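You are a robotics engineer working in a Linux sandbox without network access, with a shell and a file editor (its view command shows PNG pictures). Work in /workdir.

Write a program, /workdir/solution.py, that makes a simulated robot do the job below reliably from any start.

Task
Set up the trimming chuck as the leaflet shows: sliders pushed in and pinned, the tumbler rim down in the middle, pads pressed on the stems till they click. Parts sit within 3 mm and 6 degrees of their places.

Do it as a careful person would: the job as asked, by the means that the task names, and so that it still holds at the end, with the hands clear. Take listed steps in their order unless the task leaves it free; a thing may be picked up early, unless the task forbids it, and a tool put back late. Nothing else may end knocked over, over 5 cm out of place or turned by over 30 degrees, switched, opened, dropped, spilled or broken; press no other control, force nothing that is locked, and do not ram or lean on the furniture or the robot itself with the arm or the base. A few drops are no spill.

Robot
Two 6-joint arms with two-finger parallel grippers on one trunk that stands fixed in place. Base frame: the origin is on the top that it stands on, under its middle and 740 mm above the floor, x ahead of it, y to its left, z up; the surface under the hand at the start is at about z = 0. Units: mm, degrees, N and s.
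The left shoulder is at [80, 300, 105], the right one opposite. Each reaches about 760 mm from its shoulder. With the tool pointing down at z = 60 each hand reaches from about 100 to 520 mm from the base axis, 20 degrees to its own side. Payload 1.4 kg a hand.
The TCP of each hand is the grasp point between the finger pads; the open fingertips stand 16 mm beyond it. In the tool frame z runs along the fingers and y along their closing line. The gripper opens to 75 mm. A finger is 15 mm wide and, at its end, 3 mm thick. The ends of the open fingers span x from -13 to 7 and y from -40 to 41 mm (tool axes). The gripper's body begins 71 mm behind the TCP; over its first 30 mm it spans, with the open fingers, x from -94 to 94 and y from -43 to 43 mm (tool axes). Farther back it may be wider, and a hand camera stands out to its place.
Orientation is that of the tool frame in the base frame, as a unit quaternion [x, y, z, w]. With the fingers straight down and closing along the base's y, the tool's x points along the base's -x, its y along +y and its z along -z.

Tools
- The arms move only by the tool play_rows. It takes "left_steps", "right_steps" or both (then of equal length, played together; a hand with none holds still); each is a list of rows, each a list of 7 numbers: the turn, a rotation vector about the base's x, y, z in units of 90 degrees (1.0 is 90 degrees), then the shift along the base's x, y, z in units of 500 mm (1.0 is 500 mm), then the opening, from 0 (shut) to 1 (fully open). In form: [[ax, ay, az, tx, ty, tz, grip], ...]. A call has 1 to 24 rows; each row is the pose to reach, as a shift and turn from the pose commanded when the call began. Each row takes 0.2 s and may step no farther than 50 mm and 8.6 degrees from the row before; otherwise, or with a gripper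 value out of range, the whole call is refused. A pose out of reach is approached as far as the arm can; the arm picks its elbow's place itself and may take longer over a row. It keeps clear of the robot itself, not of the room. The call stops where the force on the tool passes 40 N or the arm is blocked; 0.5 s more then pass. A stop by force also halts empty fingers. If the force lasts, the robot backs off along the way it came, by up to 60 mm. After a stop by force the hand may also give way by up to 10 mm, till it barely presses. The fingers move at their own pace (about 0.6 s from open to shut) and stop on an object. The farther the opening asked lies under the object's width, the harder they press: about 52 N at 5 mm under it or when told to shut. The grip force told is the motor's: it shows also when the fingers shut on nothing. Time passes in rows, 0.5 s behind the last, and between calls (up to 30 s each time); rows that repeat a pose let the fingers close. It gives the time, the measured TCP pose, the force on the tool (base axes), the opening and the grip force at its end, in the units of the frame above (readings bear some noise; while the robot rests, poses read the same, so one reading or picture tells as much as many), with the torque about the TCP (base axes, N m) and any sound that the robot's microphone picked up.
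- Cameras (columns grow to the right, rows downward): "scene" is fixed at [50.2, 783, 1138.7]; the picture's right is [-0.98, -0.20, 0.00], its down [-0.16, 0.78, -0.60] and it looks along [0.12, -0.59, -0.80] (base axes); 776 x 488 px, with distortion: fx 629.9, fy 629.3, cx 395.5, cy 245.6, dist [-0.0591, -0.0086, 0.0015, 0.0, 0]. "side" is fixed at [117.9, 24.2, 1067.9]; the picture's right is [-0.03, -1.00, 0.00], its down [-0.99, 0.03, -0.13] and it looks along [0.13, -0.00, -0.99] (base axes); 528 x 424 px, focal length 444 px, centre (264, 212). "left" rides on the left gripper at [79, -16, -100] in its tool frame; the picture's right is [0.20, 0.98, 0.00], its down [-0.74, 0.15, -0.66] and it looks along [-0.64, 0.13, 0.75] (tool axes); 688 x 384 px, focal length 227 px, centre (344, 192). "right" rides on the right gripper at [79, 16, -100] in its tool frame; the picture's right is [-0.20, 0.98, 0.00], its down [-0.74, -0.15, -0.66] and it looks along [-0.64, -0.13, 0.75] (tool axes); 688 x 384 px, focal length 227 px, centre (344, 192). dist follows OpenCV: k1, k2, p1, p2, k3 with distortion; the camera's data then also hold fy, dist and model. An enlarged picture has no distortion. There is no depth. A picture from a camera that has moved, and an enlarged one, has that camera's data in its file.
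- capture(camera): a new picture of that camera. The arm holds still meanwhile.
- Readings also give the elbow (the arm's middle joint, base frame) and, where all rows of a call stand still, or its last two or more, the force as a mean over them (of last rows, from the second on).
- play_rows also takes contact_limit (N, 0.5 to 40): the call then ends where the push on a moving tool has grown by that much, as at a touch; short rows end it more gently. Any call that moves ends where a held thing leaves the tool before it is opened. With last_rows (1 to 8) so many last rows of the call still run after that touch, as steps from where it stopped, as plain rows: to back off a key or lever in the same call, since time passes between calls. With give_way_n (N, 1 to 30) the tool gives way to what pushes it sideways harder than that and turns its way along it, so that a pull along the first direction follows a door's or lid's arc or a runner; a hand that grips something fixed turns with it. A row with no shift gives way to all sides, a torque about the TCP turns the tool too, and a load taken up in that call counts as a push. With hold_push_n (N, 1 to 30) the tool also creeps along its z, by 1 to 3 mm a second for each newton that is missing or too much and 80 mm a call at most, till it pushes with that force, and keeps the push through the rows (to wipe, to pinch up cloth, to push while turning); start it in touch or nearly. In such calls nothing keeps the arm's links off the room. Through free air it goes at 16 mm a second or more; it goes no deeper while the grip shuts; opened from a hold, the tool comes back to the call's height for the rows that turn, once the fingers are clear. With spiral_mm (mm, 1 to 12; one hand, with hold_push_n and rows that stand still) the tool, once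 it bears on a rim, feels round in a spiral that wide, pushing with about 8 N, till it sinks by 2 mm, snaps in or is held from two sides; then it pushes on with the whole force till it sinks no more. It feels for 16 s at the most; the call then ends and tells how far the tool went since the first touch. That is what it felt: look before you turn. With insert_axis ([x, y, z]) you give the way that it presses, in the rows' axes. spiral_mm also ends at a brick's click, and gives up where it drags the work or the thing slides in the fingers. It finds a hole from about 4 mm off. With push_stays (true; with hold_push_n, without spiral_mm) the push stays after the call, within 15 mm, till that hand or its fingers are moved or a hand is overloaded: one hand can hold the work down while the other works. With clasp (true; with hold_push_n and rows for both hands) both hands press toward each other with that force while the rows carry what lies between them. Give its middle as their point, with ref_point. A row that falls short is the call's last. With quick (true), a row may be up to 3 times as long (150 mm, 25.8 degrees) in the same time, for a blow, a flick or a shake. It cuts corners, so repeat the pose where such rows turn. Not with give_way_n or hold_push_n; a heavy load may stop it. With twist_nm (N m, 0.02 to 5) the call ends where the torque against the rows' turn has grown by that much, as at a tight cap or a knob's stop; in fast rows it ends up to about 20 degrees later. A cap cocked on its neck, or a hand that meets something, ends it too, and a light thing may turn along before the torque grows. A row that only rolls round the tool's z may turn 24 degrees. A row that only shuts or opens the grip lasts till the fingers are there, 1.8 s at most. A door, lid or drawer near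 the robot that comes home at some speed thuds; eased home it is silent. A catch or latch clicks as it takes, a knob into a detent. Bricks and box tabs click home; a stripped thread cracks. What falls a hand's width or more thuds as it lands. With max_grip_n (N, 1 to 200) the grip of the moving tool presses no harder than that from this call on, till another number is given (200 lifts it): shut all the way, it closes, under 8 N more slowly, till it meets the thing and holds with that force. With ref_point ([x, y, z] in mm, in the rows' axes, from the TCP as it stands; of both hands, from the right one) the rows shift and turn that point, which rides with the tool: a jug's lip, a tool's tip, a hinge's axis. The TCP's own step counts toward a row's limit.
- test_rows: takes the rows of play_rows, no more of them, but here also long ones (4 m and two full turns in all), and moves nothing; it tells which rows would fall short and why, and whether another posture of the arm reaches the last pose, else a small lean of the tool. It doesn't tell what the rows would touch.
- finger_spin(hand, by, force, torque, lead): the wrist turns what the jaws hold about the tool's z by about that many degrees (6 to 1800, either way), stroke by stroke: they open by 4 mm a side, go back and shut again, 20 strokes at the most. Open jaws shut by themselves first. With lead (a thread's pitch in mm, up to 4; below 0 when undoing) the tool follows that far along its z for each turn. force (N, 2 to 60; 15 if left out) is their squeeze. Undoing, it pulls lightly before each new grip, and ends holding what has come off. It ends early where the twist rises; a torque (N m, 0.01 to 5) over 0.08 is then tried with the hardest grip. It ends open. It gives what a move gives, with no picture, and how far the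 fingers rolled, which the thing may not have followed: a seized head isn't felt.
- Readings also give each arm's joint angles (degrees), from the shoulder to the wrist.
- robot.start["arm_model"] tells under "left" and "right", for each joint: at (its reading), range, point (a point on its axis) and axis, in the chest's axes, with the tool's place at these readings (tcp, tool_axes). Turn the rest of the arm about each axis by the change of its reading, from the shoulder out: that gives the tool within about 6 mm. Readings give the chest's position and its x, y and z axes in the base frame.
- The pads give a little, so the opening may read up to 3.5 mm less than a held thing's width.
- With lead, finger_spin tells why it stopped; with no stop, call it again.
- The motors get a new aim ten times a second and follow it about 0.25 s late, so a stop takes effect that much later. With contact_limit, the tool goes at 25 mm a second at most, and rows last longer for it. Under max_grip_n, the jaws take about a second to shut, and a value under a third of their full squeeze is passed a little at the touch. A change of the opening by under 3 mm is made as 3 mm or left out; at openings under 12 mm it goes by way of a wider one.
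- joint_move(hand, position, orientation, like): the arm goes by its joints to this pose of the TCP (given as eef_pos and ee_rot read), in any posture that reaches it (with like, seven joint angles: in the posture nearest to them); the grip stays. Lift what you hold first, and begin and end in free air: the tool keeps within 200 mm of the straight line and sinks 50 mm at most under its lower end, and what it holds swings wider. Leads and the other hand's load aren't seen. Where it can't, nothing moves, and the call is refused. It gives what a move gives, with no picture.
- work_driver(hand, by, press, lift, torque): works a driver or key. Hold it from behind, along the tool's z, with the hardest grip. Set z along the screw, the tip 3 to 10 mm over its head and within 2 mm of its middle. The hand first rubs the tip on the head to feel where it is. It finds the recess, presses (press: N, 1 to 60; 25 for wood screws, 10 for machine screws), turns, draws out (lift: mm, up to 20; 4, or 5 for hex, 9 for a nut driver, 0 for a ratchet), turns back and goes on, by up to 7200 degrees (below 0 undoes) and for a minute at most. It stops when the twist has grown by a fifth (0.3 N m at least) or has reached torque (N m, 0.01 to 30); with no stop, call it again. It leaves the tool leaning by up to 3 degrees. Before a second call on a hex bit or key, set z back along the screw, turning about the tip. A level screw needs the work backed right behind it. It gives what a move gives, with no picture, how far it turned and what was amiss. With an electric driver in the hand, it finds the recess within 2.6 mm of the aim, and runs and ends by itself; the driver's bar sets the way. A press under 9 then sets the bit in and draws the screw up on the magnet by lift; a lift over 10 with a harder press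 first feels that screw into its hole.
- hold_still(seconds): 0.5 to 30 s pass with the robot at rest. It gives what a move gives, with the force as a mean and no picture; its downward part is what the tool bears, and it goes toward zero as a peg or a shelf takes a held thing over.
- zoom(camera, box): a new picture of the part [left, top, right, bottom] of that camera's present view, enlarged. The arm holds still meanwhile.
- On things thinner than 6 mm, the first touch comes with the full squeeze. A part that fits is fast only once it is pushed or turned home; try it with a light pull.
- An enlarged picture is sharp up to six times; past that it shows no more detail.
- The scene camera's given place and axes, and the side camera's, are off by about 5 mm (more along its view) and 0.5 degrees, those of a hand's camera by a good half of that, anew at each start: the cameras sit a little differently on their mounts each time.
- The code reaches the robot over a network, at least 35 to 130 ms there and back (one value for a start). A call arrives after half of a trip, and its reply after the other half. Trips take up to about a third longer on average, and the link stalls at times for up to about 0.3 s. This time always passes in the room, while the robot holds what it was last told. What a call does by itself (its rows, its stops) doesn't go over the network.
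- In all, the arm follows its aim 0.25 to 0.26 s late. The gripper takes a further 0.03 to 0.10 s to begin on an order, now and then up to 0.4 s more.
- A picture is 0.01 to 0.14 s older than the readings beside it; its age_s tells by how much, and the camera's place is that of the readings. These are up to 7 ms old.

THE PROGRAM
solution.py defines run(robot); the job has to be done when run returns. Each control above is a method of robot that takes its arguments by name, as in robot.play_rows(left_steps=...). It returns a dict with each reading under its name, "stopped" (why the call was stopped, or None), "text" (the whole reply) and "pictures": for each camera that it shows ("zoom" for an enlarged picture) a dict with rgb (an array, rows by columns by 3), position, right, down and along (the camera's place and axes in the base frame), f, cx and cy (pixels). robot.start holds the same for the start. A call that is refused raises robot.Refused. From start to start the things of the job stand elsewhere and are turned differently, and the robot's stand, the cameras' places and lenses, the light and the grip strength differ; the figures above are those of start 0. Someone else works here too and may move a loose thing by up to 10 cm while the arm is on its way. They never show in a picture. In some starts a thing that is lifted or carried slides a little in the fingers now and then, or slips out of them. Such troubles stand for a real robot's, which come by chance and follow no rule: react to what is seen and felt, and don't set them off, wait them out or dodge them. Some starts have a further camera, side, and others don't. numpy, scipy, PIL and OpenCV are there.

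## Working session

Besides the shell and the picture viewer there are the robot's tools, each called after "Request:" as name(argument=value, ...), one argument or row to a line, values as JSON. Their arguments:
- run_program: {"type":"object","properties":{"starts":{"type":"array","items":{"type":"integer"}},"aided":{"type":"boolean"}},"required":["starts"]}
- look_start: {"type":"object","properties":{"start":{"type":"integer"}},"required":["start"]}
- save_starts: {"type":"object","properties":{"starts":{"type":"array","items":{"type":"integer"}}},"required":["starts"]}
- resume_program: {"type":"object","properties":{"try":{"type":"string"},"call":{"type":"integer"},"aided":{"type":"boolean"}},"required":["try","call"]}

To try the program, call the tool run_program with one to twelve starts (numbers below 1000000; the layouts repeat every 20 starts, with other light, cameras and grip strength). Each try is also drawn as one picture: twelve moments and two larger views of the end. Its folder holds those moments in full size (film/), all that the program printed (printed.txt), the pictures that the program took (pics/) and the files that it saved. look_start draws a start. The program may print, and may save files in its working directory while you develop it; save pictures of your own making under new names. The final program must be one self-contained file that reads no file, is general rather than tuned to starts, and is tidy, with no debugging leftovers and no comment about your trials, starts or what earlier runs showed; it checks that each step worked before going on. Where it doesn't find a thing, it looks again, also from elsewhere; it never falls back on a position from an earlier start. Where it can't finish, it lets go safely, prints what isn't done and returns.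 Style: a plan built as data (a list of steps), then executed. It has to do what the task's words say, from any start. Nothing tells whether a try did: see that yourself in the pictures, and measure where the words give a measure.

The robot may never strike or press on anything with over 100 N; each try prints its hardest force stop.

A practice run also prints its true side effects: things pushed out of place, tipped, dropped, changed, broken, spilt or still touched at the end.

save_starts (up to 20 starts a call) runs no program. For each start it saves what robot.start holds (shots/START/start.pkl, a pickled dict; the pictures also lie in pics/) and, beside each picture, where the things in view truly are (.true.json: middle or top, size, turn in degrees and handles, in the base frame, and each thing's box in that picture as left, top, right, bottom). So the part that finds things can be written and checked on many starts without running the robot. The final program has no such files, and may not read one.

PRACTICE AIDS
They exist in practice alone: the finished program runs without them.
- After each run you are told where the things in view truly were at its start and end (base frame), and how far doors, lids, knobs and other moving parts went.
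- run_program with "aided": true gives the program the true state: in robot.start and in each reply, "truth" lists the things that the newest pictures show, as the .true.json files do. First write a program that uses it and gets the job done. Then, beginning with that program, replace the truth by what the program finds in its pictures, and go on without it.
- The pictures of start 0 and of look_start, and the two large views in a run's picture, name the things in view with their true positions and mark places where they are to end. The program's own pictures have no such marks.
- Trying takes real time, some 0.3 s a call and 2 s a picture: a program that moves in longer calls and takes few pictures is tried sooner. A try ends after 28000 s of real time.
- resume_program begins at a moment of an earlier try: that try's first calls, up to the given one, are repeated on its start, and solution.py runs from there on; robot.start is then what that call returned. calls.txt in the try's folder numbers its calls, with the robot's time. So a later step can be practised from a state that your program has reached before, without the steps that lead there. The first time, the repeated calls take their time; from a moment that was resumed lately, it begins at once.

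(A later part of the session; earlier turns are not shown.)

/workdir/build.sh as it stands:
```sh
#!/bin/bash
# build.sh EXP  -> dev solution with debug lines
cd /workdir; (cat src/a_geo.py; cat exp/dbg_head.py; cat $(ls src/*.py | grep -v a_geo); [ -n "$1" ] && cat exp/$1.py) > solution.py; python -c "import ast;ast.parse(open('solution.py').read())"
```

Request:
run_program(
  starts=[207,211,216,219,209,203],
)

```text
start 207: the program ran to its end; ended at 757 s after 471 calls; force stops 0; side effects: none; picture: runs/038_start207/film.png
truly, at the start (base frame, mm): jaw slider middle [448.0, 225.0, 26.0], turned 0.0 degrees; locking pin middle [445.0, 315.0, 30.0], turned -90.0 degrees; jaw stem middle [445.0, -125.0, 42.0], turned -90.0 degrees; jaw slider middle [360.0, 225.0, 26.0], turned 0.0 degrees; locking pin middle [390.0, 315.0, 30.0], turned -90.0 degrees; jaw stem middle [395.0, -125.0, 42.0], turned -90.0 degrees; jaw slider middle [272.0, 211.0, 26.0], turned 92.0 degrees; locking pin middle [335.0, 315.0, 30.0], turned -90.0 degrees; jaw stem middle [345.0, -125.0, 42.0], turned -90.0 degrees; upturned tumbler middle [130.0, -140.0, 24.0], turned 78.0 degrees; jaw pad middle [473.0, -253.0, 22.0], turned 84.0 degrees; jaw pad middle [407.0, -280.0, 17.0], turned 177.0 degrees; jaw pad middle [285.0, -181.0, 22.0], turned -7.0 degrees; chuck plate middle [355.0, 50.0, 28.0], turned -90.0 degrees; chuck board middle [355.0, 50.0, 14.0], turned -90.0 degrees; chuck leaflet middle [627.0, 61.0, 133.0], turned -85.0 degrees
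truly, at the end (base frame, mm): jaw slider middle [414.0, 50.0, 50.0], turned 0.0 degrees; locking pin middle [318.0, 114.0, 46.0], turned -147.0 degrees; jaw stem middle [396.0, 50.0, 74.0], turned -78.0 degrees; jaw slider middle [326.0, -1.0, 50.0], turned -120.0 degrees; locking pin middle [429.0, 50.0, 46.0], turned -84.0 degrees; jaw stem middle [335.0, 86.0, 74.0], turned -60.0 degrees; jaw slider middle [325.0, 102.0, 50.0], turned 120.0 degrees; locking pin middle [318.0, -14.0, 46.0], turned 154.0 degrees; jaw stem middle [335.0, 15.0, 74.0], turned -75.0 degrees; upturned tumbler middle [355.0, 51.0, 71.0], turned 167.0 degrees; jaw pad middle [396.0, 50.0, 102.0], turned 101.0 degrees; jaw pad middle [335.0, 15.0, 102.0], turned -79.0 degrees; jaw pad middle [335.0, 86.0, 102.0], turned 12.0 degrees; orange t-shirt middle [364.0, 632.0, 32.0], its own corners (two of the hem, then the upper outer ends) [[359.0, 711.0, 1.0], [369.0, 639.0, 1.0], [266.0, 582.0, 1.0], [441.0, 687.0, 1.0]], the middle of its top edge [342.0, 548.0, 5.0], 21% lying open; chuck plate middle [355.0, 50.0, 28.0], turned -90.0 degrees; chuck board middle [355.0, 50.0, 14.0], turned -90.0 degrees
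Trouble with 'set the tumbler rim down in the middle': no free way for the left arm
The chuck is set up.

start 211: the program ran to its end; ended at 745 s after 466 calls; force stops 0; side effects: none; picture: runs/038_start211/film.png
truly, at the start (base frame, mm): jaw slider middle [462.0, 216.0, 26.0], turned -119.0 degrees; locking pin middle [445.0, 315.0, 30.0], turned -90.0 degrees; jaw stem middle [445.0, -125.0, 42.0], turned -90.0 degrees; jaw slider middle [360.0, 225.0, 26.0], turned 0.0 degrees; locking pin middle [390.0, 315.0, 30.0], turned -90.0 degrees; jaw stem middle [395.0, -125.0, 42.0], turned -90.0 degrees; jaw slider middle [272.0, 225.0, 26.0], turned 0.0 degrees; locking pin middle [264.0, 291.0, 29.0], turned 97.0 degrees; jaw stem middle [345.0, -125.0, 42.0], turned -90.0 degrees; upturned tumbler middle [152.0, -153.0, 24.0], turned -96.0 degrees; jaw pad middle [478.0, -220.0, 22.0], turned -165.0 degrees; jaw pad middle [398.0, -198.0, 22.0], turned 91.0 degrees; jaw pad middle [314.0, -205.0, 22.0], turned 90.0 degrees; chuck plate middle [355.0, 50.0, 28.0], turned -90.0 degrees; chuck board middle [355.0, 50.0, 14.0], turned -90.0 degrees; chuck leaflet middle [633.0, 133.0, 133.0], turned -93.0 degrees
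truly, at the end (base frame, mm): jaw slider middle [326.0, 101.0, 50.0], turned 120.0 degrees; locking pin middle [318.0, 114.0, 46.0], turned -159.0 degrees; jaw stem middle [395.0, 49.0, 74.0], turned -76.0 degrees; jaw slider middle [414.0, 50.0, 50.0], turned 0.0 degrees; locking pin middle [318.0, -14.0, 46.0], turned 137.0 degrees; jaw stem middle [335.0, 85.0, 74.0], turned -61.0 degrees; jaw slider middle [325.0, -2.0, 50.0], turned -120.0 degrees; locking pin middle [429.0, 50.0, 46.0], turned 102.0 degrees; jaw stem middle [333.0, 14.0, 74.0], turned -77.0 degrees; upturned tumbler middle [355.0, 51.0, 71.0], turned 89.0 degrees; jaw pad middle [395.0, 49.0, 102.0], turned -162.0 degrees; jaw pad middle [333.0, 14.0, 102.0], turned 138.0 degrees; jaw pad middle [335.0, 85.0, 102.0], turned 104.0 degrees; orange t-shirt middle [364.0, 632.0, 32.0], its own corners (two of the hem, then the upper outer ends) [[359.0, 711.0, 1.0], [369.0, 639.0, 1.0], [266.0, 582.0, 1.0], [441.0, 687.0, 1.0]], the middle of its top edge [342.0, 548.0, 5.0], 21% lying open; chuck plate middle [355.0, 50.0, 28.0], turned -90.0 degrees; chuck board middle [355.0, 50.0, 14.0], turned -90.0 degrees
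Trouble with 'push slider 3 in': the left arm was stopped: stopped in row 6 (left hand): the held thing left the tool; the commanded pose is now the measured one
The slider has slipped out of the left hand.
The chuck is set up.

start 216: the program ran to its end; ended at 796 s after 496 calls; force stops 0; side effects: none; picture: runs/038_start216/film.png
truly, at the start (base frame, mm): jaw slider middle [460.0, 256.0, 26.0], turned -118.0 degrees; locking pin middle [445.0, 315.0, 30.0], turned -90.0 degrees; jaw stem middle [445.0, -125.0, 42.0], turned -90.0 degrees; jaw slider middle [360.0, 225.0, 26.0], turned 0.0 degrees; locking pin middle [390.0, 315.0, 30.0], turned -90.0 degrees; jaw stem middle [395.0, -125.0, 42.0], turned -90.0 degrees; jaw slider middle [182.0, 193.0, 14.0], turned -50.0 degrees; locking pin middle [335.0, 315.0, 30.0], turned -90.0 degrees; jaw stem middle [345.0, -125.0, 42.0], turned -90.0 degrees; upturned tumbler middle [131.0, -154.0, 24.0], turned 89.0 degrees; jaw pad middle [515.0, -173.0, 17.0], turned -93.0 degrees; jaw pad middle [484.0, -250.0, 22.0], turned 155.0 degrees; jaw pad middle [320.0, -229.0, 22.0], turned -168.0 degrees; chuck plate middle [355.0, 50.0, 28.0], turned -90.0 degrees; chuck board middle [355.0, 50.0, 14.0], turned -90.0 degrees; chuck leaflet middle [631.0, 129.0, 133.0], turned -88.0 degrees
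truly, at the end (base frame, mm): jaw slider middle [325.0, 101.0, 50.0], turned 120.0 degrees; locking pin middle [318.0, 114.0, 46.0], turned -161.0 degrees; jaw stem middle [395.0, 50.0, 74.0], turned -77.0 degrees; jaw slider middle [414.0, 50.0, 50.0], turned 0.0 degrees; locking pin middle [429.0, 50.0, 46.0], turned -84.0 degrees; jaw stem middle [334.0, 85.0, 74.0], turned -59.0 degrees; jaw slider middle [325.0, -1.0, 50.0], turned -120.0 degrees; locking pin middle [318.0, -14.0, 46.0], turned 150.0 degrees; jaw stem middle [334.0, 14.0, 74.0], turned -74.0 degrees; upturned tumbler middle [354.0, 51.0, 71.0], turned 106.0 degrees; jaw pad middle [334.0, 85.0, 102.0], turned 33.0 degrees; jaw pad middle [395.0, 50.0, 102.0], turned -178.0 degrees; jaw pad middle [334.0, 14.0, 102.0], turned -124.0 degrees; orange t-shirt middle [364.0, 632.0, 32.0], its own corners (two of the hem, then the upper outer ends) [[359.0, 711.0, 1.0], [369.0, 639.0, 1.0], [266.0, 582.0, 1.0], [441.0, 687.0, 1.0]], the middle of its top edge [342.0, 548.0, 5.0], 21% lying open; chuck plate middle [355.0, 50.0, 28.0], turned -90.0 degrees; chuck board middle [355.0, 50.0, 14.0], turned -90.0 degrees
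Trouble with 'set the tumbler rim down in the middle': no free way for the left arm
The chuck is set up.

start 219: the program ran to its end; ended at 719 s after 474 calls; force stops 0; side effects: none; picture: runs/038_start219/film.png
truly, at the start (base frame, mm): jaw slider middle [411.0, 125.0, 26.0], turned 59.0 degrees; locking pin middle [433.0, 215.0, 29.0], turned -179.0 degrees; jaw stem middle [395.0, -225.0, 42.0], turned -90.0 degrees; jaw slider middle [330.0, 129.0, 26.0], turned 156.0 degrees; locking pin middle [340.0, 215.0, 30.0], turned -90.0 degrees; jaw stem middle [345.0, -225.0, 42.0], turned -90.0 degrees; jaw slider middle [247.0, 139.0, 26.0], turned 146.0 degrees; locking pin middle [285.0, 215.0, 30.0], turned -90.0 degrees; jaw stem middle [295.0, -225.0, 42.0], turned -90.0 degrees; upturned tumbler middle [137.0, -231.0, 48.0], turned 151.0 degrees; jaw pad middle [440.0, -291.0, 22.0], turned -22.0 degrees; jaw pad middle [431.0, -358.0, 22.0], turned 26.0 degrees; jaw pad middle [267.0, -263.0, 22.0], turned -171.0 degrees; orange t-shirt middle [314.0, 532.0, 32.0], its own corners (two of the hem, then the upper outer ends) [[309.0, 611.0, 1.0], [319.0, 539.0, 1.0], [216.0, 482.0, 1.0], [391.0, 587.0, 1.0]], the middle of its top edge [292.0, 448.0, 5.0], 21% lying open; chuck plate middle [305.0, -50.0, 28.0], turned -90.0 degrees; chuck board middle [305.0, -50.0, 14.0], turned -90.0 degrees
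truly, at the end (base frame, mm): jaw slider middle [364.0, -50.0, 50.0], turned 0.0 degrees; locking pin middle [268.0, -113.0, 46.0], turned 67.0 degrees; jaw stem middle [285.0, -85.0, 74.0], turned -60.0 degrees; jaw slider middle [276.0, 1.0, 50.0], turned 120.0 degrees; locking pin middle [268.0, 14.0, 46.0], turned -138.0 degrees; jaw stem middle [345.0, -50.0, 74.0], turned -59.0 degrees; jaw slider middle [275.0, -101.0, 50.0], turned -120.0 degrees; locking pin middle [379.0, -50.0, 46.0], turned -67.0 degrees; jaw stem middle [285.0, -14.0, 74.0], turned -48.0 degrees; upturned tumbler middle [304.0, -51.0, 71.0], turned -93.0 degrees; jaw pad middle [345.0, -50.0, 102.0], turned -7.0 degrees; jaw pad middle [285.0, -85.0, 102.0], turned 77.0 degrees; jaw pad middle [285.0, -14.0, 102.0], turned -95.0 degrees; orange t-shirt middle [314.0, 532.0, 32.0], its own corners (two of the hem, then the upper outer ends) [[309.0, 611.0, 1.0], [319.0, 539.0, 1.0], [216.0, 482.0, 1.0], [391.0, 587.0, 1.0]], the middle of its top edge [292.0, 448.0, 5.0], 21% lying open; chuck plate middle [305.0, -50.0, 28.0], turned -90.0 degrees; chuck board middle [305.0, -50.0, 14.0], turned -90.0 degrees
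Trouble with 'set the tumbler rim down in the middle': the left arm doesn't get where it should
The chuck is set up.

start 209: the program ran to its end; ended at 707 s after 456 calls; force stops 0; side effects: none; picture: runs/038_start209/film.png
truly, at the start (base frame, mm): jaw slider middle [447.0, 220.0, 26.0], turned -88.0 degrees; locking pin middle [485.0, 317.0, 21.0], turned 91.0 degrees; jaw stem middle [445.0, -125.0, 42.0], turned -90.0 degrees; jaw slider middle [360.0, 225.0, 26.0], turned 0.0 degrees; locking pin middle [390.0, 315.0, 30.0], turned -90.0 degrees; jaw stem middle [395.0, -125.0, 42.0], turned -90.0 degrees; jaw slider middle [197.0, 209.0, 14.0], turned 90.0 degrees; locking pin middle [335.0, 315.0, 30.0], turned -90.0 degrees; jaw stem middle [345.0, -125.0, 42.0], turned -90.0 degrees; upturned tumbler middle [227.0, -119.0, 55.0], turned 102.0 degrees; jaw pad middle [478.0, -219.0, 22.0], turned 150.0 degrees; jaw pad middle [334.0, -270.0, 17.0], turned 100.0 degrees; jaw pad middle [230.0, -189.0, 22.0], turned 159.0 degrees; chuck plate middle [355.0, 50.0, 28.0], turned -90.0 degrees; chuck board middle [355.0, 50.0, 14.0], turned -90.0 degrees; chuck leaflet middle [623.0, 76.0, 133.0], turned -92.0 degrees
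truly, at the end (base frame, mm): jaw slider middle [325.0, 101.0, 50.0], turned 120.0 degrees; locking pin middle [318.0, 114.0, 46.0], turned 135.0 degrees; jaw stem middle [396.0, 50.0, 74.0], turned -75.0 degrees; jaw slider middle [325.0, -1.0, 50.0], turned -120.0 degrees; locking pin middle [429.0, 50.0, 46.0], turned -94.0 degrees; jaw stem middle [334.0, 85.0, 74.0], turned -63.0 degrees; jaw slider middle [414.0, 50.0, 50.0], turned 0.0 degrees; locking pin middle [318.0, -14.0, 46.0], turned 155.0 degrees; jaw stem middle [334.0, 15.0, 74.0], turned -77.0 degrees; upturned tumbler middle [354.0, 51.0, 71.0], turned 117.0 degrees; jaw pad middle [334.0, 15.0, 102.0], turned -160.0 degrees; jaw pad middle [396.0, 50.0, 102.0], turned 161.0 degrees; jaw pad middle [334.0, 85.0, 102.0], turned -169.0 degrees; orange t-shirt middle [364.0, 632.0, 32.0], its own corners (two of the hem, then the upper outer ends) [[359.0, 711.0, 1.0], [369.0, 639.0, 1.0], [266.0, 582.0, 1.0], [441.0, 687.0, 1.0]], the middle of its top edge [342.0, 548.0, 5.0], 21% lying open; chuck plate middle [355.0, 50.0, 28.0], turned -90.0 degrees; chuck board middle [355.0, 50.0, 14.0], turned -90.0 degrees
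The chuck is set up.

start 203: the program ran to its end; ended at 732 s after 462 calls; force stops 0; side effects: none; picture: runs/038_start203/film.png
truly, at the start (base frame, mm): jaw slider middle [448.0, 325.0, 26.0], turned 0.0 degrees; locking pin middle [445.0, 415.0, 30.0], turned -90.0 degrees; jaw stem middle [445.0, -25.0, 42.0], turned -90.0 degrees; jaw slider middle [360.0, 325.0, 26.0], turned 0.0 degrees; locking pin middle [390.0, 415.0, 30.0], turned -90.0 degrees; jaw stem middle [395.0, -25.0, 42.0], turned -90.0 degrees; jaw slider middle [185.0, 0.0, 14.0], turned -91.0 degrees; locking pin middle [335.0, 415.0, 30.0], turned -90.0 degrees; jaw stem middle [345.0, -25.0, 42.0], turned -90.0 degrees; upturned tumbler middle [260.0, -40.0, 55.0], turned -90.0 degrees; jaw pad middle [516.0, -110.0, 17.0], turned -95.0 degrees; jaw pad middle [421.0, -180.0, 17.0], turned -178.0 degrees; jaw pad middle [314.0, -105.0, 22.0], turned 90.0 degrees; chuck plate middle [355.0, 150.0, 28.0], turned -90.0 degrees; chuck board middle [355.0, 150.0, 14.0], turned -90.0 degrees; chuck leaflet middle [625.0, 180.0, 133.0], turned -90.0 degrees
truly, at the end (base frame, mm): jaw slider middle [326.0, 99.0, 50.0], turned -120.0 degrees; locking pin middle [318.0, 86.0, 46.0], turned 150.0 degrees; jaw stem middle [335.0, 115.0, 74.0], turned -75.0 degrees; jaw slider middle [415.0, 150.0, 50.0], turned 0.0 degrees; locking pin middle [429.0, 150.0, 46.0], turned -105.0 degrees; jaw stem middle [397.0, 150.0, 74.0], turned -60.0 degrees; jaw slider middle [326.0, 201.0, 50.0], turned 120.0 degrees; locking pin middle [318.0, 214.0, 46.0], turned -15.0 degrees; jaw stem middle [335.0, 186.0, 74.0], turned -59.0 degrees; upturned tumbler middle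 [355.0, 151.0, 71.0], turned -31.0 degrees; jaw pad middle [335.0, 186.0, 102.0], turned -51.0 degrees; jaw pad middle [335.0, 115.0, 102.0], turned -42.0 degrees; jaw pad middle [397.0, 150.0, 102.0], turned 39.0 degrees; chuck plate middle [355.0, 150.0, 28.0], turned -90.0 degrees; chuck board middle [355.0, 150.0, 14.0], turned -90.0 degrees; orange t-shirt middle [364.0, 732.0, 32.0], its own corners (two of the hem, then the upper outer ends) [[359.0, 811.0, 1.0], [369.0, 739.0, 1.0], [266.0, 682.0, 1.0], [441.0, 787.0, 1.0]], the middle of its top edge [342.0, 648.0, 5.0], 21% lying open
The chuck is set up.
```

```bash
cd /workdir; cp solution.py final_038.py; ls runs/038_start219; ls runs/038_start219/pics | wc -l; sed -n 1,5p runs/038_start219/calls.txt | cut -c1-250; sed -n 290,380p runs/038_start219/calls.txt | cut -c1-170
```

```text
calls.txt
film
film.png
pics
printed.txt
solution.py
416
1 0.8 s joint_move
2 2.8 s play_rows
3 3.6 s joint_move
4 5.6 s play_rows
5 8.8 s play_rows
290 449.3 s play_rows
291 450.9 s play_rows
292 454.6 s play_rows
293 454.7 s capture
294 454.8 s zoom
295 457.7 s play_rows
296 457.8 s capture
297 457.9 s zoom
298 460.7 s play_rows
299 463.9 s play_rows
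300 465.9 s play_rows
301 467.9 s play_rows
302 468.9 s play_rows
303 469.0 s capture
304 469.1 s zoom
305 470.5 s play_rows
306 472.5 s play_rows
307 472.6 s capture
308 472.7 s zoom
309 477.4 s play_rows
310 483.0 s play_rows
311 484.3 s play_rows
312 484.4 s capture
313 484.5 s zoom
314 487.7 s play_rows
315 489.9 s play_rows
316 490.0 s capture
317 490.1 s zoom
318 494.7 s play_rows
319 496.9 s play_rows
320 498.4 s play_rows
321 502.6 s play_rows
322 502.6 s capture
323 502.7 s zoom
324 504.8 s play_rows
325 507.4 s play_rows
326 507.4 s capture
327 507.5 s zoom
328 512.3 s play_rows
329 514.9 s play_rows
330 517.5 s play_rows
331 520.1 s play_rows
332 522.7 s play_rows
333 523.9 s play_rows
334 525.9 s play_rows
335 528.4 s play_rows
336 528.5 s capture
337 528.6 s zoom
338 532.4 s play_rows
339 532.5 s capture
340 532.5 s zoom
341 534.4 s play_rows
342 536.4 s play_rows
343 538.5 s play_rows
344 539.5 s play_rows
345 540.9 s play_rows
346 542.9 s play_rows
347 543.0 s capture
348 543.1 s zoom
349 549.8 s play_rows
350 551.4 s play_rows
351 553.3 s play_rows
352 553.4 s capture
353 553.5 s zoom
354 555.0 s play_rows
355 557.1 s play_rows
356 557.2 s capture
357 557.3 s zoom
358 560.2 s play_rows
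359 561.9 s play_rows
360 565.3 s play_rows
361 565.4 s capture
362 565.5 s zoom
363 568.6 s play_rows
364 568.7 s capture
365 568.8 s zoom
366 571.0 s play_rows
367 573.5 s play_rows
368 573.6 s capture
369 573.7 s zoom
370 576.7 s play_rows
371 579.7 s play_rows
372 581.9 s play_rows
373 583.9 s play_rows
374 584.7 s play_rows
375 584.8 s capture
376 584.9 s zoom
377 586.6 s play_rows
378 588.5 s play_rows
379 588.6 s capture
380 588.7 s zoom
```

View /workdir/runs/038_start219/film.png

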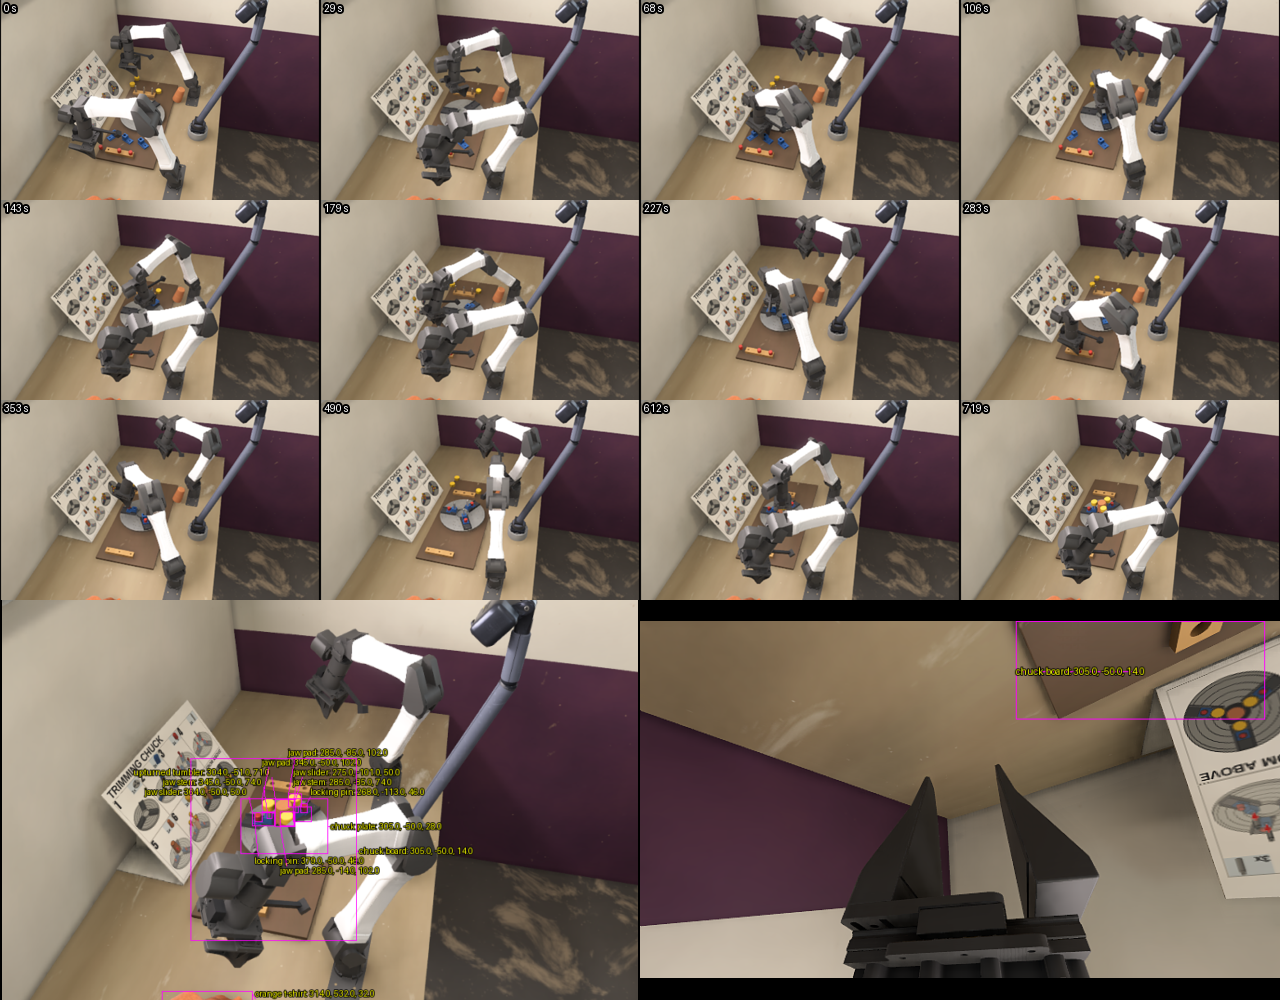

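```bash
cd /workdir && ./build.sh wrap && grep -c DROP solution.py
```

```text
4
```

Request:
run_program(
  starts=[219,207,216,239,227,236],
)

```text
start 219: the program ran to its end; ended at 664 s after 432 calls; force stops 0; side effects: none; picture: runs/039_start219/film.png
truly, at the start (base frame, mm): jaw slider middle [411.0, 125.0, 26.0], turned 59.0 degrees; locking pin middle [433.0, 215.0, 29.0], turned -179.0 degrees; jaw stem middle [395.0, -225.0, 42.0], turned -90.0 degrees; jaw slider middle [330.0, 129.0, 26.0], turned 156.0 degrees; locking pin middle [340.0, 215.0, 30.0], turned -90.0 degrees; jaw stem middle [345.0, -225.0, 42.0], turned -90.0 degrees; jaw slider middle [247.0, 139.0, 26.0], turned 146.0 degrees; locking pin middle [285.0, 215.0, 30.0], turned -90.0 degrees; jaw stem middle [295.0, -225.0, 42.0], turned -90.0 degrees; upturned tumbler middle [137.0, -231.0, 48.0], turned 151.0 degrees; jaw pad middle [440.0, -291.0, 22.0], turned -22.0 degrees; jaw pad middle [431.0, -358.0, 22.0], turned 26.0 degrees; jaw pad middle [267.0, -263.0, 22.0], turned -171.0 degrees; orange t-shirt middle [314.0, 532.0, 32.0], its own corners (two of the hem, then the upper outer ends) [[309.0, 611.0, 1.0], [319.0, 539.0, 1.0], [216.0, 482.0, 1.0], [391.0, 587.0, 1.0]], the middle of its top edge [292.0, 448.0, 5.0], 21% lying open; chuck plate middle [305.0, -50.0, 28.0], turned -90.0 degrees; chuck board middle [305.0, -50.0, 14.0], turned -90.0 degrees
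truly, at the end (base frame, mm): jaw slider middle [364.0, -50.0, 50.0], turned -1.0 degrees; locking pin middle [268.0, -114.0, 46.0], turned 57.0 degrees; jaw stem middle [284.0, -86.0, 74.0], turned -60.0 degrees; jaw slider middle [276.0, 1.0, 50.0], turned 120.0 degrees; locking pin middle [268.0, 14.0, 46.0], turned -145.0 degrees; jaw stem middle [346.0, -50.0, 74.0], turned -59.0 degrees; jaw slider middle [275.0, -101.0, 50.0], turned -119.0 degrees; locking pin middle [379.0, -50.0, 46.0], turned -94.0 degrees; jaw stem middle [285.0, -15.0, 74.0], turned -46.0 degrees; upturned tumbler middle [306.0, -50.0, 71.0], turned -127.0 degrees; jaw pad middle [346.0, -50.0, 102.0], turned -8.0 degrees; jaw pad middle [284.0, -86.0, 102.0], turned 90.0 degrees; jaw pad middle [285.0, -15.0, 102.0], turned -96.0 degrees; orange t-shirt middle [314.0, 532.0, 32.0], its own corners (two of the hem, then the upper outer ends) [[309.0, 611.0, 1.0], [319.0, 539.0, 1.0], [216.0, 482.0, 1.0], [391.0, 587.0, 1.0]], the middle of its top edge [292.0, 448.0, 5.0], 21% lying open; chuck plate middle [305.0, -50.0, 28.0], turned -90.0 degrees; chuck board middle [305.0, -50.0, 14.0], turned -90.0 degrees
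The chuck is set up.

start 207: the program ran to its end; ended at 765 s after 481 calls; force stops 0; side effects: none; picture: runs/039_start207/film.png
truly, at the start (base frame, mm): jaw slider middle [448.0, 225.0, 26.0], turned 0.0 degrees; locking pin middle [445.0, 315.0, 30.0], turned -90.0 degrees; jaw stem middle [445.0, -125.0, 42.0], turned -90.0 degrees; jaw slider middle [360.0, 225.0, 26.0], turned 0.0 degrees; locking pin middle [390.0, 315.0, 30.0], turned -90.0 degrees; jaw stem middle [395.0, -125.0, 42.0], turned -90.0 degrees; jaw slider middle [272.0, 211.0, 26.0], turned 92.0 degrees; locking pin middle [335.0, 315.0, 30.0], turned -90.0 degrees; jaw stem middle [345.0, -125.0, 42.0], turned -90.0 degrees; upturned tumbler middle [130.0, -140.0, 24.0], turned 78.0 degrees; jaw pad middle [473.0, -253.0, 22.0], turned 84.0 degrees; jaw pad middle [407.0, -280.0, 17.0], turned 177.0 degrees; jaw pad middle [285.0, -181.0, 22.0], turned -7.0 degrees; chuck plate middle [355.0, 50.0, 28.0], turned -90.0 degrees; chuck board middle [355.0, 50.0, 14.0], turned -90.0 degrees; chuck leaflet middle [627.0, 61.0, 133.0], turned -85.0 degrees
truly, at the end (base frame, mm): jaw slider middle [414.0, 50.0, 50.0], turned 0.0 degrees; locking pin middle [318.0, 114.0, 46.0], turned -146.0 degrees; jaw stem middle [396.0, 51.0, 74.0], turned -76.0 degrees; jaw slider middle [326.0, -1.0, 50.0], turned -120.0 degrees; locking pin middle [429.0, 50.0, 46.0], turned -94.0 degrees; jaw stem middle [335.0, 85.0, 74.0], turned -61.0 degrees; jaw slider middle [326.0, 101.0, 50.0], turned 121.0 degrees; locking pin middle [319.0, -14.0, 46.0], turned 140.0 degrees; jaw stem middle [335.0, 15.0, 74.0], turned -75.0 degrees; upturned tumbler middle [354.0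, 51.0, 71.0], turned -166.0 degrees; jaw pad middle [396.0, 51.0, 102.0], turned 102.0 degrees; jaw pad middle [335.0, 15.0, 102.0], turned -79.0 degrees; jaw pad middle [335.0, 85.0, 102.0], turned 11.0 degrees; orange t-shirt middle [364.0, 632.0, 32.0], its own corners (two of the hem, then the upper outer ends) [[359.0, 711.0, 1.0], [369.0, 639.0, 1.0], [266.0, 582.0, 1.0], [441.0, 687.0, 1.0]], the middle of its top edge [342.0, 548.0, 5.0], 21% lying open; chuck plate middle [355.0, 50.0, 28.0], turned -90.0 degrees; chuck board middle [355.0, 50.0, 14.0], turned -90.0 degrees
The chuck is set up.

start 216: the program ran to its end; ended at 999 s after 575 calls; force stops 0; side effects: none; picture: runs/039_start216/film.png
truly, at the start (base frame, mm): jaw slider middle [460.0, 256.0, 26.0], turned -118.0 degrees; locking pin middle [445.0, 315.0, 30.0], turned -90.0 degrees; jaw stem middle [445.0, -125.0, 42.0], turned -90.0 degrees; jaw slider middle [360.0, 225.0, 26.0], turned 0.0 degrees; locking pin middle [390.0, 315.0, 30.0], turned -90.0 degrees; jaw stem middle [395.0, -125.0, 42.0], turned -90.0 degrees; jaw slider middle [182.0, 193.0, 14.0], turned -50.0 degrees; locking pin middle [335.0, 315.0, 30.0], turned -90.0 degrees; jaw stem middle [345.0, -125.0, 42.0], turned -90.0 degrees; upturned tumbler middle [131.0, -154.0, 24.0], turned 89.0 degrees; jaw pad middle [515.0, -173.0, 17.0], turned -93.0 degrees; jaw pad middle [484.0, -250.0, 22.0], turned 155.0 degrees; jaw pad middle [320.0, -229.0, 22.0], turned -168.0 degrees; chuck plate middle [355.0, 50.0, 28.0], turned -90.0 degrees; chuck board middle [355.0, 50.0, 14.0], turned -90.0 degrees; chuck leaflet middle [631.0, 129.0, 133.0], turned -88.0 degrees
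truly, at the end (base frame, mm): jaw slider middle [325.0, 101.0, 50.0], turned 120.0 degrees; locking pin middle [318.0, 114.0, 46.0], turned -146.0 degrees; jaw stem middle [396.0, 49.0, 74.0], turned -77.0 degrees; jaw slider middle [415.0, 50.0, 50.0], turned 1.0 degrees; locking pin middle [429.0, 50.0, 46.0], turned -85.0 degrees; jaw stem middle [334.0, 85.0, 74.0], turned -60.0 degrees; jaw slider middle [325.0, -1.0, 50.0], turned -120.0 degrees; locking pin middle [318.0, -14.0, 46.0], turned 150.0 degrees; jaw stem middle [334.0, 14.0, 74.0], turned -75.0 degrees; upturned tumbler middle [356.0, 49.0, 71.0], turned -2.0 degrees; jaw pad middle [396.0, 49.0, 102.0], turned -45.0 degrees; jaw pad middle [334.0, 14.0, 102.0], turned -145.0 degrees; jaw pad middle [334.0, 85.0, 102.0], turned -93.0 degrees; orange t-shirt middle [364.0, 632.0, 32.0], its own corners (two of the hem, then the upper outer ends) [[359.0, 711.0, 1.0], [369.0, 639.0, 1.0], [266.0, 582.0, 1.0], [441.0, 687.0, 1.0]], the middle of its top edge [342.0, 548.0, 5.0], 21% lying open; chuck plate middle [355.0, 50.0, 28.0], turned -90.0 degrees; chuck board middle [355.0, 50.0, 14.0], turned -90.0 degrees
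Trouble with 'set the tumbler rim down in the middle': the left arm was stopped: stopped in row 6 (left hand): the held thing left the tool; the commanded pose is now the measured one
The tumbler has slipped out of the left hand.
Trouble with 'set the tumbler rim down in the middle': the left arm was stopped: out of reach
The left arm goes on from its last command.
Trouble with 'set the tumbler rim down in the middle': the left arm was stopped: out of reach
The left arm goes on from its last command.
Trouble with 'set the tumbler rim down in the middle': the left arm was stopped: out of reach
Trouble with 'set the tumbler rim down in the middle': the fingers didn't close on the tumbler
Trouble with 'set the tumbler rim down in the middle': the fingers didn't close on the tumbler
The chuck is set up.

start 239: the program ran to its end; ended at 658 s after 424 calls; force stops 0; side effects: none; picture: runs/039_start239/film.png
truly, at the start (base frame, mm): jaw slider middle [411.0, 125.0, 26.0], turned 59.0 degrees; locking pin middle [433.0, 215.0, 29.0], turned -179.0 degrees; jaw stem middle [395.0, -225.0, 42.0], turned -90.0 degrees; jaw slider middle [330.0, 129.0, 26.0], turned 156.0 degrees; locking pin middle [340.0, 215.0, 30.0], turned -90.0 degrees; jaw stem middle [345.0, -225.0, 42.0], turned -90.0 degrees; jaw slider middle [247.0, 139.0, 26.0], turned 146.0 degrees; locking pin middle [285.0, 215.0, 30.0], turned -90.0 degrees; jaw stem middle [295.0, -225.0, 42.0], turned -90.0 degrees; upturned tumbler middle [137.0, -231.0, 48.0], turned 151.0 degrees; jaw pad middle [440.0, -291.0, 22.0], turned -22.0 degrees; jaw pad middle [431.0, -358.0, 22.0], turned 26.0 degrees; jaw pad middle [267.0, -263.0, 22.0], turned -171.0 degrees; orange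 t-shirt middle [314.0, 532.0, 32.0], its own corners (two of the hem, then the upper outer ends) [[309.0, 611.0, 1.0], [319.0, 539.0, 1.0], [216.0, 482.0, 1.0], [391.0, 587.0, 1.0]], the middle of its top edge [292.0, 448.0, 5.0], 21% lying open; chuck plate middle [305.0, -50.0, 28.0], turned -90.0 degrees; chuck board middle [305.0, -50.0, 14.0], turned -90.0 degrees
truly, at the end (base frame, mm): jaw slider middle [364.0, -50.0, 50.0], turned 0.0 degrees; locking pin middle [379.0, -50.0, 46.0], turned -171.0 degrees; jaw stem middle [284.0, -85.0, 74.0], turned -61.0 degrees; jaw slider middle [275.0, 1.0, 50.0], turned 120.0 degrees; locking pin middle [268.0, 15.0, 46.0], turned -141.0 degrees; jaw stem middle [346.0, -49.0, 74.0], turned -56.0 degrees; jaw slider middle [276.0, -101.0, 50.0], turned -120.0 degrees; locking pin middle [268.0, -114.0, 46.0], turned 171.0 degrees; jaw stem middle [284.0, -14.0, 74.0], turned -43.0 degrees; upturned tumbler middle [305.0, -50.0, 71.0], turned -137.0 degrees; jaw pad middle [346.0, -49.0, 102.0], turned -11.0 degrees; jaw pad middle [284.0, -85.0, 102.0], turned 90.0 degrees; jaw pad middle [284.0, -14.0, 102.0], turned -110.0 degrees; orange t-shirt middle [314.0, 532.0, 32.0], its own corners (two of the hem, then the upper outer ends) [[309.0, 611.0, 1.0], [319.0, 539.0, 1.0], [216.0, 482.0, 1.0], [391.0, 587.0, 1.0]], the middle of its top edge [292.0, 448.0, 5.0], 21% lying open; chuck plate middle [305.0, -50.0, 28.0], turned -90.0 degrees; chuck board middle [305.0, -50.0, 14.0], turned -90.0 degrees
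The chuck is set up.

start 227: the program ran to its end; ended at 723 s after 452 calls; force stops 0; side effects: none; picture: runs/039_start227/film.png
truly, at the start (base frame, mm): jaw slider middle [448.0, 225.0, 26.0], turned 0.0 degrees; locking pin middle [445.0, 315.0, 30.0], turned -90.0 degrees; jaw stem middle [445.0, -125.0, 42.0], turned -90.0 degrees; jaw slider middle [360.0, 225.0, 26.0], turned 0.0 degrees; locking pin middle [390.0, 315.0, 30.0], turned -90.0 degrees; jaw stem middle [395.0, -125.0, 42.0], turned -90.0 degrees; jaw slider middle [272.0, 211.0, 26.0], turned 92.0 degrees; locking pin middle [335.0, 315.0, 30.0], turned -90.0 degrees; jaw stem middle [345.0, -125.0, 42.0], turned -90.0 degrees; upturned tumbler middle [130.0, -140.0, 24.0], turned 78.0 degrees; jaw pad middle [473.0, -253.0, 22.0], turned 84.0 degrees; jaw pad middle [407.0, -280.0, 17.0], turned 177.0 degrees; jaw pad middle [285.0, -181.0, 22.0], turned -7.0 degrees; chuck plate middle [355.0, 50.0, 28.0], turned -90.0 degrees; chuck board middle [355.0, 50.0, 14.0], turned -90.0 degrees; chuck leaflet middle [627.0, 61.0, 133.0], turned -85.0 degrees
truly, at the end (base frame, mm): jaw slider middle [414.0, 50.0, 50.0], turned 0.0 degrees; locking pin middle [318.0, 114.0, 46.0], turned -147.0 degrees; jaw stem middle [395.0, 50.0, 74.0], turned -76.0 degrees; jaw slider middle [326.0, -1.0, 50.0], turned -120.0 degrees; locking pin middle [429.0, 50.0, 46.0], turned -91.0 degrees; jaw stem middle [334.0, 85.0, 74.0], turned -60.0 degrees; jaw slider middle [325.0, 101.0, 50.0], turned 119.0 degrees; locking pin middle [318.0, -14.0, 46.0], turned 166.0 degrees; jaw stem middle [335.0, 15.0, 74.0], turned -75.0 degrees; upturned tumbler middle [354.0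, 51.0, 71.0], turned -169.0 degrees; jaw pad middle [395.0, 50.0, 102.0], turned 106.0 degrees; jaw pad middle [335.0, 15.0, 102.0], turned -79.0 degrees; jaw pad middle [334.0, 85.0, 102.0], turned 10.0 degrees; orange t-shirt middle [364.0, 632.0, 32.0], its own corners (two of the hem, then the upper outer ends) [[359.0, 711.0, 1.0], [369.0, 639.0, 1.0], [266.0, 582.0, 1.0], [441.0, 687.0, 1.0]], the middle of its top edge [342.0, 548.0, 5.0], 21% lying open; chuck plate middle [355.0, 50.0, 28.0], turned -90.0 degrees; chuck board middle [355.0, 50.0, 14.0], turned -90.0 degrees
The chuck is set up.

start 236: the program ran to its end; ended at 715 s after 463 calls; force stops 0; side effects: none; picture: runs/039_start236/film.png
truly, at the start (base frame, mm): jaw slider middle [460.0, 256.0, 26.0], turned -118.0 degrees; locking pin middle [445.0, 315.0, 30.0], turned -90.0 degrees; jaw stem middle [445.0, -125.0, 42.0], turned -90.0 degrees; jaw slider middle [360.0, 225.0, 26.0], turned 0.0 degrees; locking pin middle [390.0, 315.0, 30.0], turned -90.0 degrees; jaw stem middle [395.0, -125.0, 42.0], turned -90.0 degrees; jaw slider middle [182.0, 193.0, 14.0], turned -50.0 degrees; locking pin middle [335.0, 315.0, 30.0], turned -90.0 degrees; jaw stem middle [345.0, -125.0, 42.0], turned -90.0 degrees; upturned tumbler middle [131.0, -154.0, 24.0], turned 89.0 degrees; jaw pad middle [515.0, -173.0, 17.0], turned -93.0 degrees; jaw pad middle [484.0, -250.0, 22.0], turned 155.0 degrees; jaw pad middle [320.0, -229.0, 22.0], turned -168.0 degrees; chuck plate middle [355.0, 50.0, 28.0], turned -90.0 degrees; chuck board middle [355.0, 50.0, 14.0], turned -90.0 degrees; chuck leaflet middle [631.0, 129.0, 133.0], turned -88.0 degrees
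truly, at the end (base frame, mm): jaw slider middle [326.0, 101.0, 50.0], turned 120.0 degrees; locking pin middle [429.0, 50.0, 46.0], turned -89.0 degrees; jaw stem middle [395.0, 50.0, 74.0], turned -76.0 degrees; jaw slider middle [414.0, 50.0, 50.0], turned 0.0 degrees; locking pin middle [318.0, -14.0, 46.0], turned 148.0 degrees; jaw stem middle [335.0, 85.0, 74.0], turned -59.0 degrees; jaw slider middle [325.0, -1.0, 50.0], turned -120.0 degrees; locking pin middle [318.0, 114.0, 46.0], turned -152.0 degrees; jaw stem middle [334.0, 14.0, 74.0], turned -75.0 degrees; upturned tumbler middle [356.0, 50.0, 71.0], turned 84.0 degrees; jaw pad middle [335.0, 85.0, 102.0], turned 36.0 degrees; jaw pad middle [395.0, 50.0, 102.0], turned 167.0 degrees; jaw pad middle [334.0, 14.0, 102.0], turned -123.0 degrees; orange t-shirt middle [364.0, 632.0, 32.0], its own corners (two of the hem, then the upper outer ends) [[359.0, 711.0, 1.0], [369.0, 639.0, 1.0], [266.0, 582.0, 1.0], [441.0, 687.0, 1.0]], the middle of its top edge [342.0, 548.0, 5.0], 21% lying open; chuck plate middle [355.0, 50.0, 28.0], turned -90.0 degrees; chuck board middle [355.0, 50.0, 14.0], turned -90.0 degrees
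The chuck is set up.
```

```bash
cd /workdir; awk '/take tumbler/{f=1} f' runs/039_start216/out.txt | grep -v "^CK" | cut -c1-190 | head -120
```

```text
 take tumbler [-223.62 -202.74   24.17] left to None cost 13.6 lean 70
   id tumbler known [-224. -203.   25.] tilt 94 merit 0.80 views 3
   study tumbler [-223.7  -203.28   24.7 ] tilt 94 merit 0.80 first 0.87 
   id tumbler known [-224. -203.   25.] tilt 94 merit 0.77 views 3
   study tumbler [-223.58 -203.49   25.05] tilt 94 merit 0.77 first 0.86 
     approach [0.21 0.34 2.24] [ 0.53 -0.76  3.37 -4.01 -1.38  0.64]
   closed 47.2 16.0 [1.04 0.   2.  ]
Trouble with 'set the tumbler rim down in the middle': the left arm was stopped: stopped in row 6 (left hand): the held thing left the tool; the commanded pose is now the measured one
The tumbler has slipped out of the left hand.
   id tumbler new [-224. -230.   25.] tilt 92 merit 0.81 views 1
 take tumbler [-224.44 -230.22   24.53] left to None cost 16.3 lean 70
   id tumbler known [-227. -230.   25.] tilt 94 merit 0.91 views 2
   study tumbler [-227.29 -229.68   24.97] tilt 94 merit 0.91 first 0.91 
Trouble with 'set the tumbler rim down in the middle': the left arm was stopped: out of reach
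 take tumbler [-227.29 -229.68   24.97] left to None cost 23.3 lean 70
   id tumbler known [-227. -230.   25.] tilt 94 merit 0.90 views 3
   study tumbler [-227.11 -229.75   24.93] tilt 94 merit 0.90 first 0.91 
The left arm goes on from its last command.
Trouble with 'set the tumbler rim down in the middle': the left arm was stopped: out of reach
 take tumbler [-227.11 -229.75   24.93] left to None cost 29.6 lean 70
   id tumbler known [-227. -230.   25.] tilt 94 merit 0.91 views 3
   study tumbler [-227.11 -229.77   24.88] tilt 94 merit 0.91 first 0.91 
The left arm goes on from its last command.
Trouble with 'set the tumbler rim down in the middle': the left arm was stopped: out of reach
 take tumbler [-227.11 -229.77   24.88] right to None cost 8.7 lean 94
   id tumbler known [-227. -230.   25.] tilt 94 merit 0.75 views 3
   study tumbler [-227.34 -229.67   24.98] tilt 94 merit 0.75 first 0.49 
   id tumbler known [-228. -233.   24.] tilt 95 merit 0.60 views 3
   id tumbler known [-228. -233.   24.] tilt 95 merit 0.74 views 3
   study tumbler [-227.99 -233.29   24.11] tilt 95 merit 0.74 first 0.44 
     approach [ 0.11 -0.81  0.91] [ 0.97 -1.01  2.21 -2.44 -1.17 -2.18]
   closed 61.9 15.1 [-0.13  0.    0.89]
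   regard 0.36 94 [ 2.6  -0.57  9.18] [-6.19 11.81  0.29] trim [-0.01  0.08  0.51]
 put tumbler None [ -54.54 -137.32   39.93] tilt 94
     press 1.5 N short 5.7 [-9.5  -0.85  5.74] [-2.4, -0.2, 7.6] None
   id tumbler known [ -91. -150.   53.] tilt 180 merit 0.85 views 1
   study tumbler [ -91.36 -150.32   52.91] tilt 180 merit 0.85 first 0.22 
 take tumbler [ -91.36 -150.32   52.91] left to None cost 32.5 lean 130
   id tumbler known [ -92. -151.   53.] tilt 180 merit 0.84 views 2
   study tumbler [ -91.58 -150.54   53.32] tilt 180 merit 0.84 first 0.90 
   study tumbler [ -92.07 -150.55   54.26] tilt 179 merit 0.83 first 0.83 
     approach [ 1.42 -0.89 -2.72] [ 0.44  0.89  1.02 -1.92 -1.53 -1.49]
     approach [ 0.43  0.13 -0.63] [ 0.44  0.89  1.02 -1.92 -1.53 -1.49]
   closed 50.7 14.3 [-0.42  0.   -0.47]
Trouble with 'set the tumbler rim down in the middle': the fingers didn't close on the tumbler
   id tumbler known [ -91. -151.   54.] tilt 180 merit 0.89 views 1
 take tumbler [ -91.23 -151.32   54.11] right to None cost 32.7 lean 120
   study tumbler [ -90.63 -150.05   54.16] tilt 179 merit 0.90 first 0.90 
   study tumbler [ -91.21 -150.67   54.01] tilt 179 merit 0.73 first 0.73 
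     approach [-2.34 -0.25 -1.51] [ 0.8   1.7   1.41 -2.43 -1.69 -2.1 ]
     approach [-0.53  0.33  0.52] [ 0.8   1.7   1.41 -2.43 -1.69 -2.1 ]
   closed 50.5 17.3 [0.21 0.   0.69]
Trouble with 'set the tumbler rim down in the middle': the fingers didn't close on the tumbler
 take tumbler [ -91.21 -150.67   54.01] left to None cost 32.8 lean 120
   study tumbler [ -91.95 -151.09   54.23] tilt 179 merit 0.89 first 0.89 
   study tumbler [ -91.35 -151.17   54.11] tilt 179 merit 0.76 first 0.76 
     approach [ 0.88 -0.44 -3.05] [ 0.4   0.69  1.02 -1.93 -1.51 -1.54]
     approach [ 0.15 -0.4  -0.63] [ 0.4   0.69  1.02 -1.93 -1.51 -1.54]
   closed 49.9 15.5 [-0.34  0.   -0.61]
   regard 0.97 147 [ 7.03 -0.41 -0.17] [ 0.28  5.63 -0.48] trim [ 0.22  0.1  -2.24]
   regard 0.94 144 [ 0.04  0.01 -0.08] [ 0.05  0.   -0.1 ] trim [ 0.32 -0.26 -2.25]
 put tumbler None [-84.04 174.1   40.35] tilt 95
     press 1.5 N short -2.4 [ 0.03 -3.33 -2.44] [0.2, -0.4, -1.2] None
   id tumbler known [-94. 210.  34.] tilt 95 merit 0.91 views 1
   study tumbler [-94.13 210.23  34.11] tilt 95 merit 0.91 first 0.84 
 take tumbler [-94.13 210.23  34.11] left to 0 cost 7.9 lean 50
   id tumbler known [-94. 210.  35.] tilt 93 merit 0.86 views 2
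   study tumbler [-94.38 210.29  35.16] tilt 93 merit 0.86 first 0.88 
   id tumbler known [-94. 210.  35.] tilt 94 merit 0.87 views 3
   study tumbler [-94.25 210.15  34.69] tilt 94 merit 0.87 first 0.93 
   closed 45.8 15.3 [-1.05  0.   -0.06]
   regard 0.90 225 [3.46 0.05 2.73] [-0.19 -1.7   0.23] trim [-0.33 -0.1  -0.1 ]
   regard 0.90 224 [-0.08 -0.01  0.11] [-0.02  0.17  0.02] trim [ 0.06  0.14 -0.35]
 put tumbler 0 [ 0.  0. 28.] tilt 0
     approach [-3.69  0.38 -7.02] [ 0.5  -1.09  3.49 -3.6  -1.55 -1.55]
   regard 0.98 201 [0.04 0.03 0.  ] [ 0.08 -0.17 -0.09] trim [-1.11 -0.69 -0.42]
     approach [-1.81  0.76 -3.43] [ 0.49 -1.06  3.48 -3.61 -1.55 -1.55]
     approach [-1.24  0.32 -1.63] [ 0.49 -1.06  3.48 -3.61 -1.55 -1.55]
     approach [-0.64  0.14 -0.51] [ 0.49 -1.06  3.48 -3.61 -1.55 -1.55]
     slid [ 0.68 -0.85 -0.11]
     press 3.0 N short -1.1 [-0.12 -0.69 -1.06] [-0.7, 0.2, 0.2] None
     press 3.0 N short -0.8 [-0.3  -0.77 -0.79] [0.2, 1.4, 1.0] None
   regard 0.79 117 [ 0.2  -0.01  0.18] [ 0.04 -0.41 -0.04] trim [0.86 0.95 0.74]
   id pin new [  34. -115.   44.] tilt 0 merit 0.00 views 1
   held at [ 1.1  -1.38 -0.07]
   id tumbler known [ 0. -1. 70.] tilt 0 merit 0.71 views 1
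   study tumbler [ 0.48 -0.76 70.38] tilt 0 merit 0.71 first 0.71 seat 0 True [ 0.48 -0.8  -0.12] 0.0
   id pin new [-15. -51.  44.] tilt 0 merit -0.01 views 1
   id pad known [ 160. -223.   16.] tilt 90 merit 0.82 views 3
   study pad [ 159.74 -223.23   16.48] tilt 90 merit 0.82 first 0.91 
 take pad [ 128.47 -299.44   21.94] right to 2 cost 3.4 lean 10
   study pad [ 129.41 -300.1    21.55] tilt 0 merit 0.95 first 0.95 
   study pad [ 129.87 -299.81   21.37] tilt 0 merit 0.94 first 0.94 
   id pad known [ 160. -223.   16.] tilt 90 merit 0.80 views 3
     approach [-1.22  1.78  0.99] [ 0.36 -0.98  3.39 -3.64 -1.24 -1.57]
     approach [-1.24  0.99  0.26] [ 0.36 -0.98  3.39 -3.64 -1.24 -1.57]
     approach [0.26 1.08 1.23] [ 0.36 -0.98  3.39 -3.64 -1.24 -1.57]
   closed 30.8 56.9 [0.49 0.   1.16]
   regard 0.49 73 [-0.81  0.11 -0.24] [ 0.05  0.17 -0.01] trim [ 0.67 -0.37  0.39]
   id pad known [ 160. -223.   17.] tilt 90 merit 0.86 views 3
 put pad 2 [-20.5  -35.51  91.7 ] tilt 0
     approach [-1.78  1.31  0.46] [ 0.42 -2.21  5.36 -4.41 -1.25 -1.63]
   regard 0.88 126 [ 0.8  -0.17 -1.27] [ 0.07 -0.12 -0.01] trim [ 0.06 -0.17 -0.76]
     approach [-0.88 -0.24  0.45] [ 0.41 -2.13  5.22 -4.35 -1.24 -1.62]
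     approach [-1.05 -0.19 -1.41] [ 0.41 -2.13  5.22 -4.35 -1.24 -1.62]
     approach [-0.59 -0.38 -1.1 ] [ 0.41 -2.13  5.22 -4.35 -1.24 -1.62]
     slid [ 0.12 -0.48  1.25]
     press 5.0 N short -0.2 [ 0.03 -0.18 -0.17] [0.9, 0.4, 4.1] None
     press 14.0 N short -2.2 [ 0.2  -0.22 -2.24] [0.5, 0.3, 13.5] None
     press 20.0 N short -4.4 [-0.36  0.37 -4.38] [0.4, -0.6, 18.3] snap
   regard 0.87 125 [ 0.1   0.02 -0.14] [-0.03  0.    0.  ] trim [ 0.04 -0.24  0.61]
   held at [ 0.24 -0.14  0.02]
   study pad [-20.86 -35.61 101.68] tilt 0 merit 0.88 first 0.88 seat 2 True [ 0.29 -0.28 -0.02] 0.2
   id pad known [ 160. -223.   16.] tilt 90 merit 0.89 views 3
   study pad [ 159.83 -223.21   16.35] tilt 90 merit 0.89 first 0.84 
 take pad [ -35.07 -278.96   21.85] right to 1 cost 5.0 lean 20
   study pad [ -34.16 -278.83   23.19] tilt 0 merit 0.97 first 0.97 
   study pad [ -35.09 -278.33   21.86] tilt 0 merit 0.94 first 0.94 
   id pad known [ 160. -223.   16.] tilt 90 merit 0.80 views 3
     approach [-1.15  0.66 -0.35] [ 0.67  0.62  1.42 -2.07 -1.42 -1.83]
```

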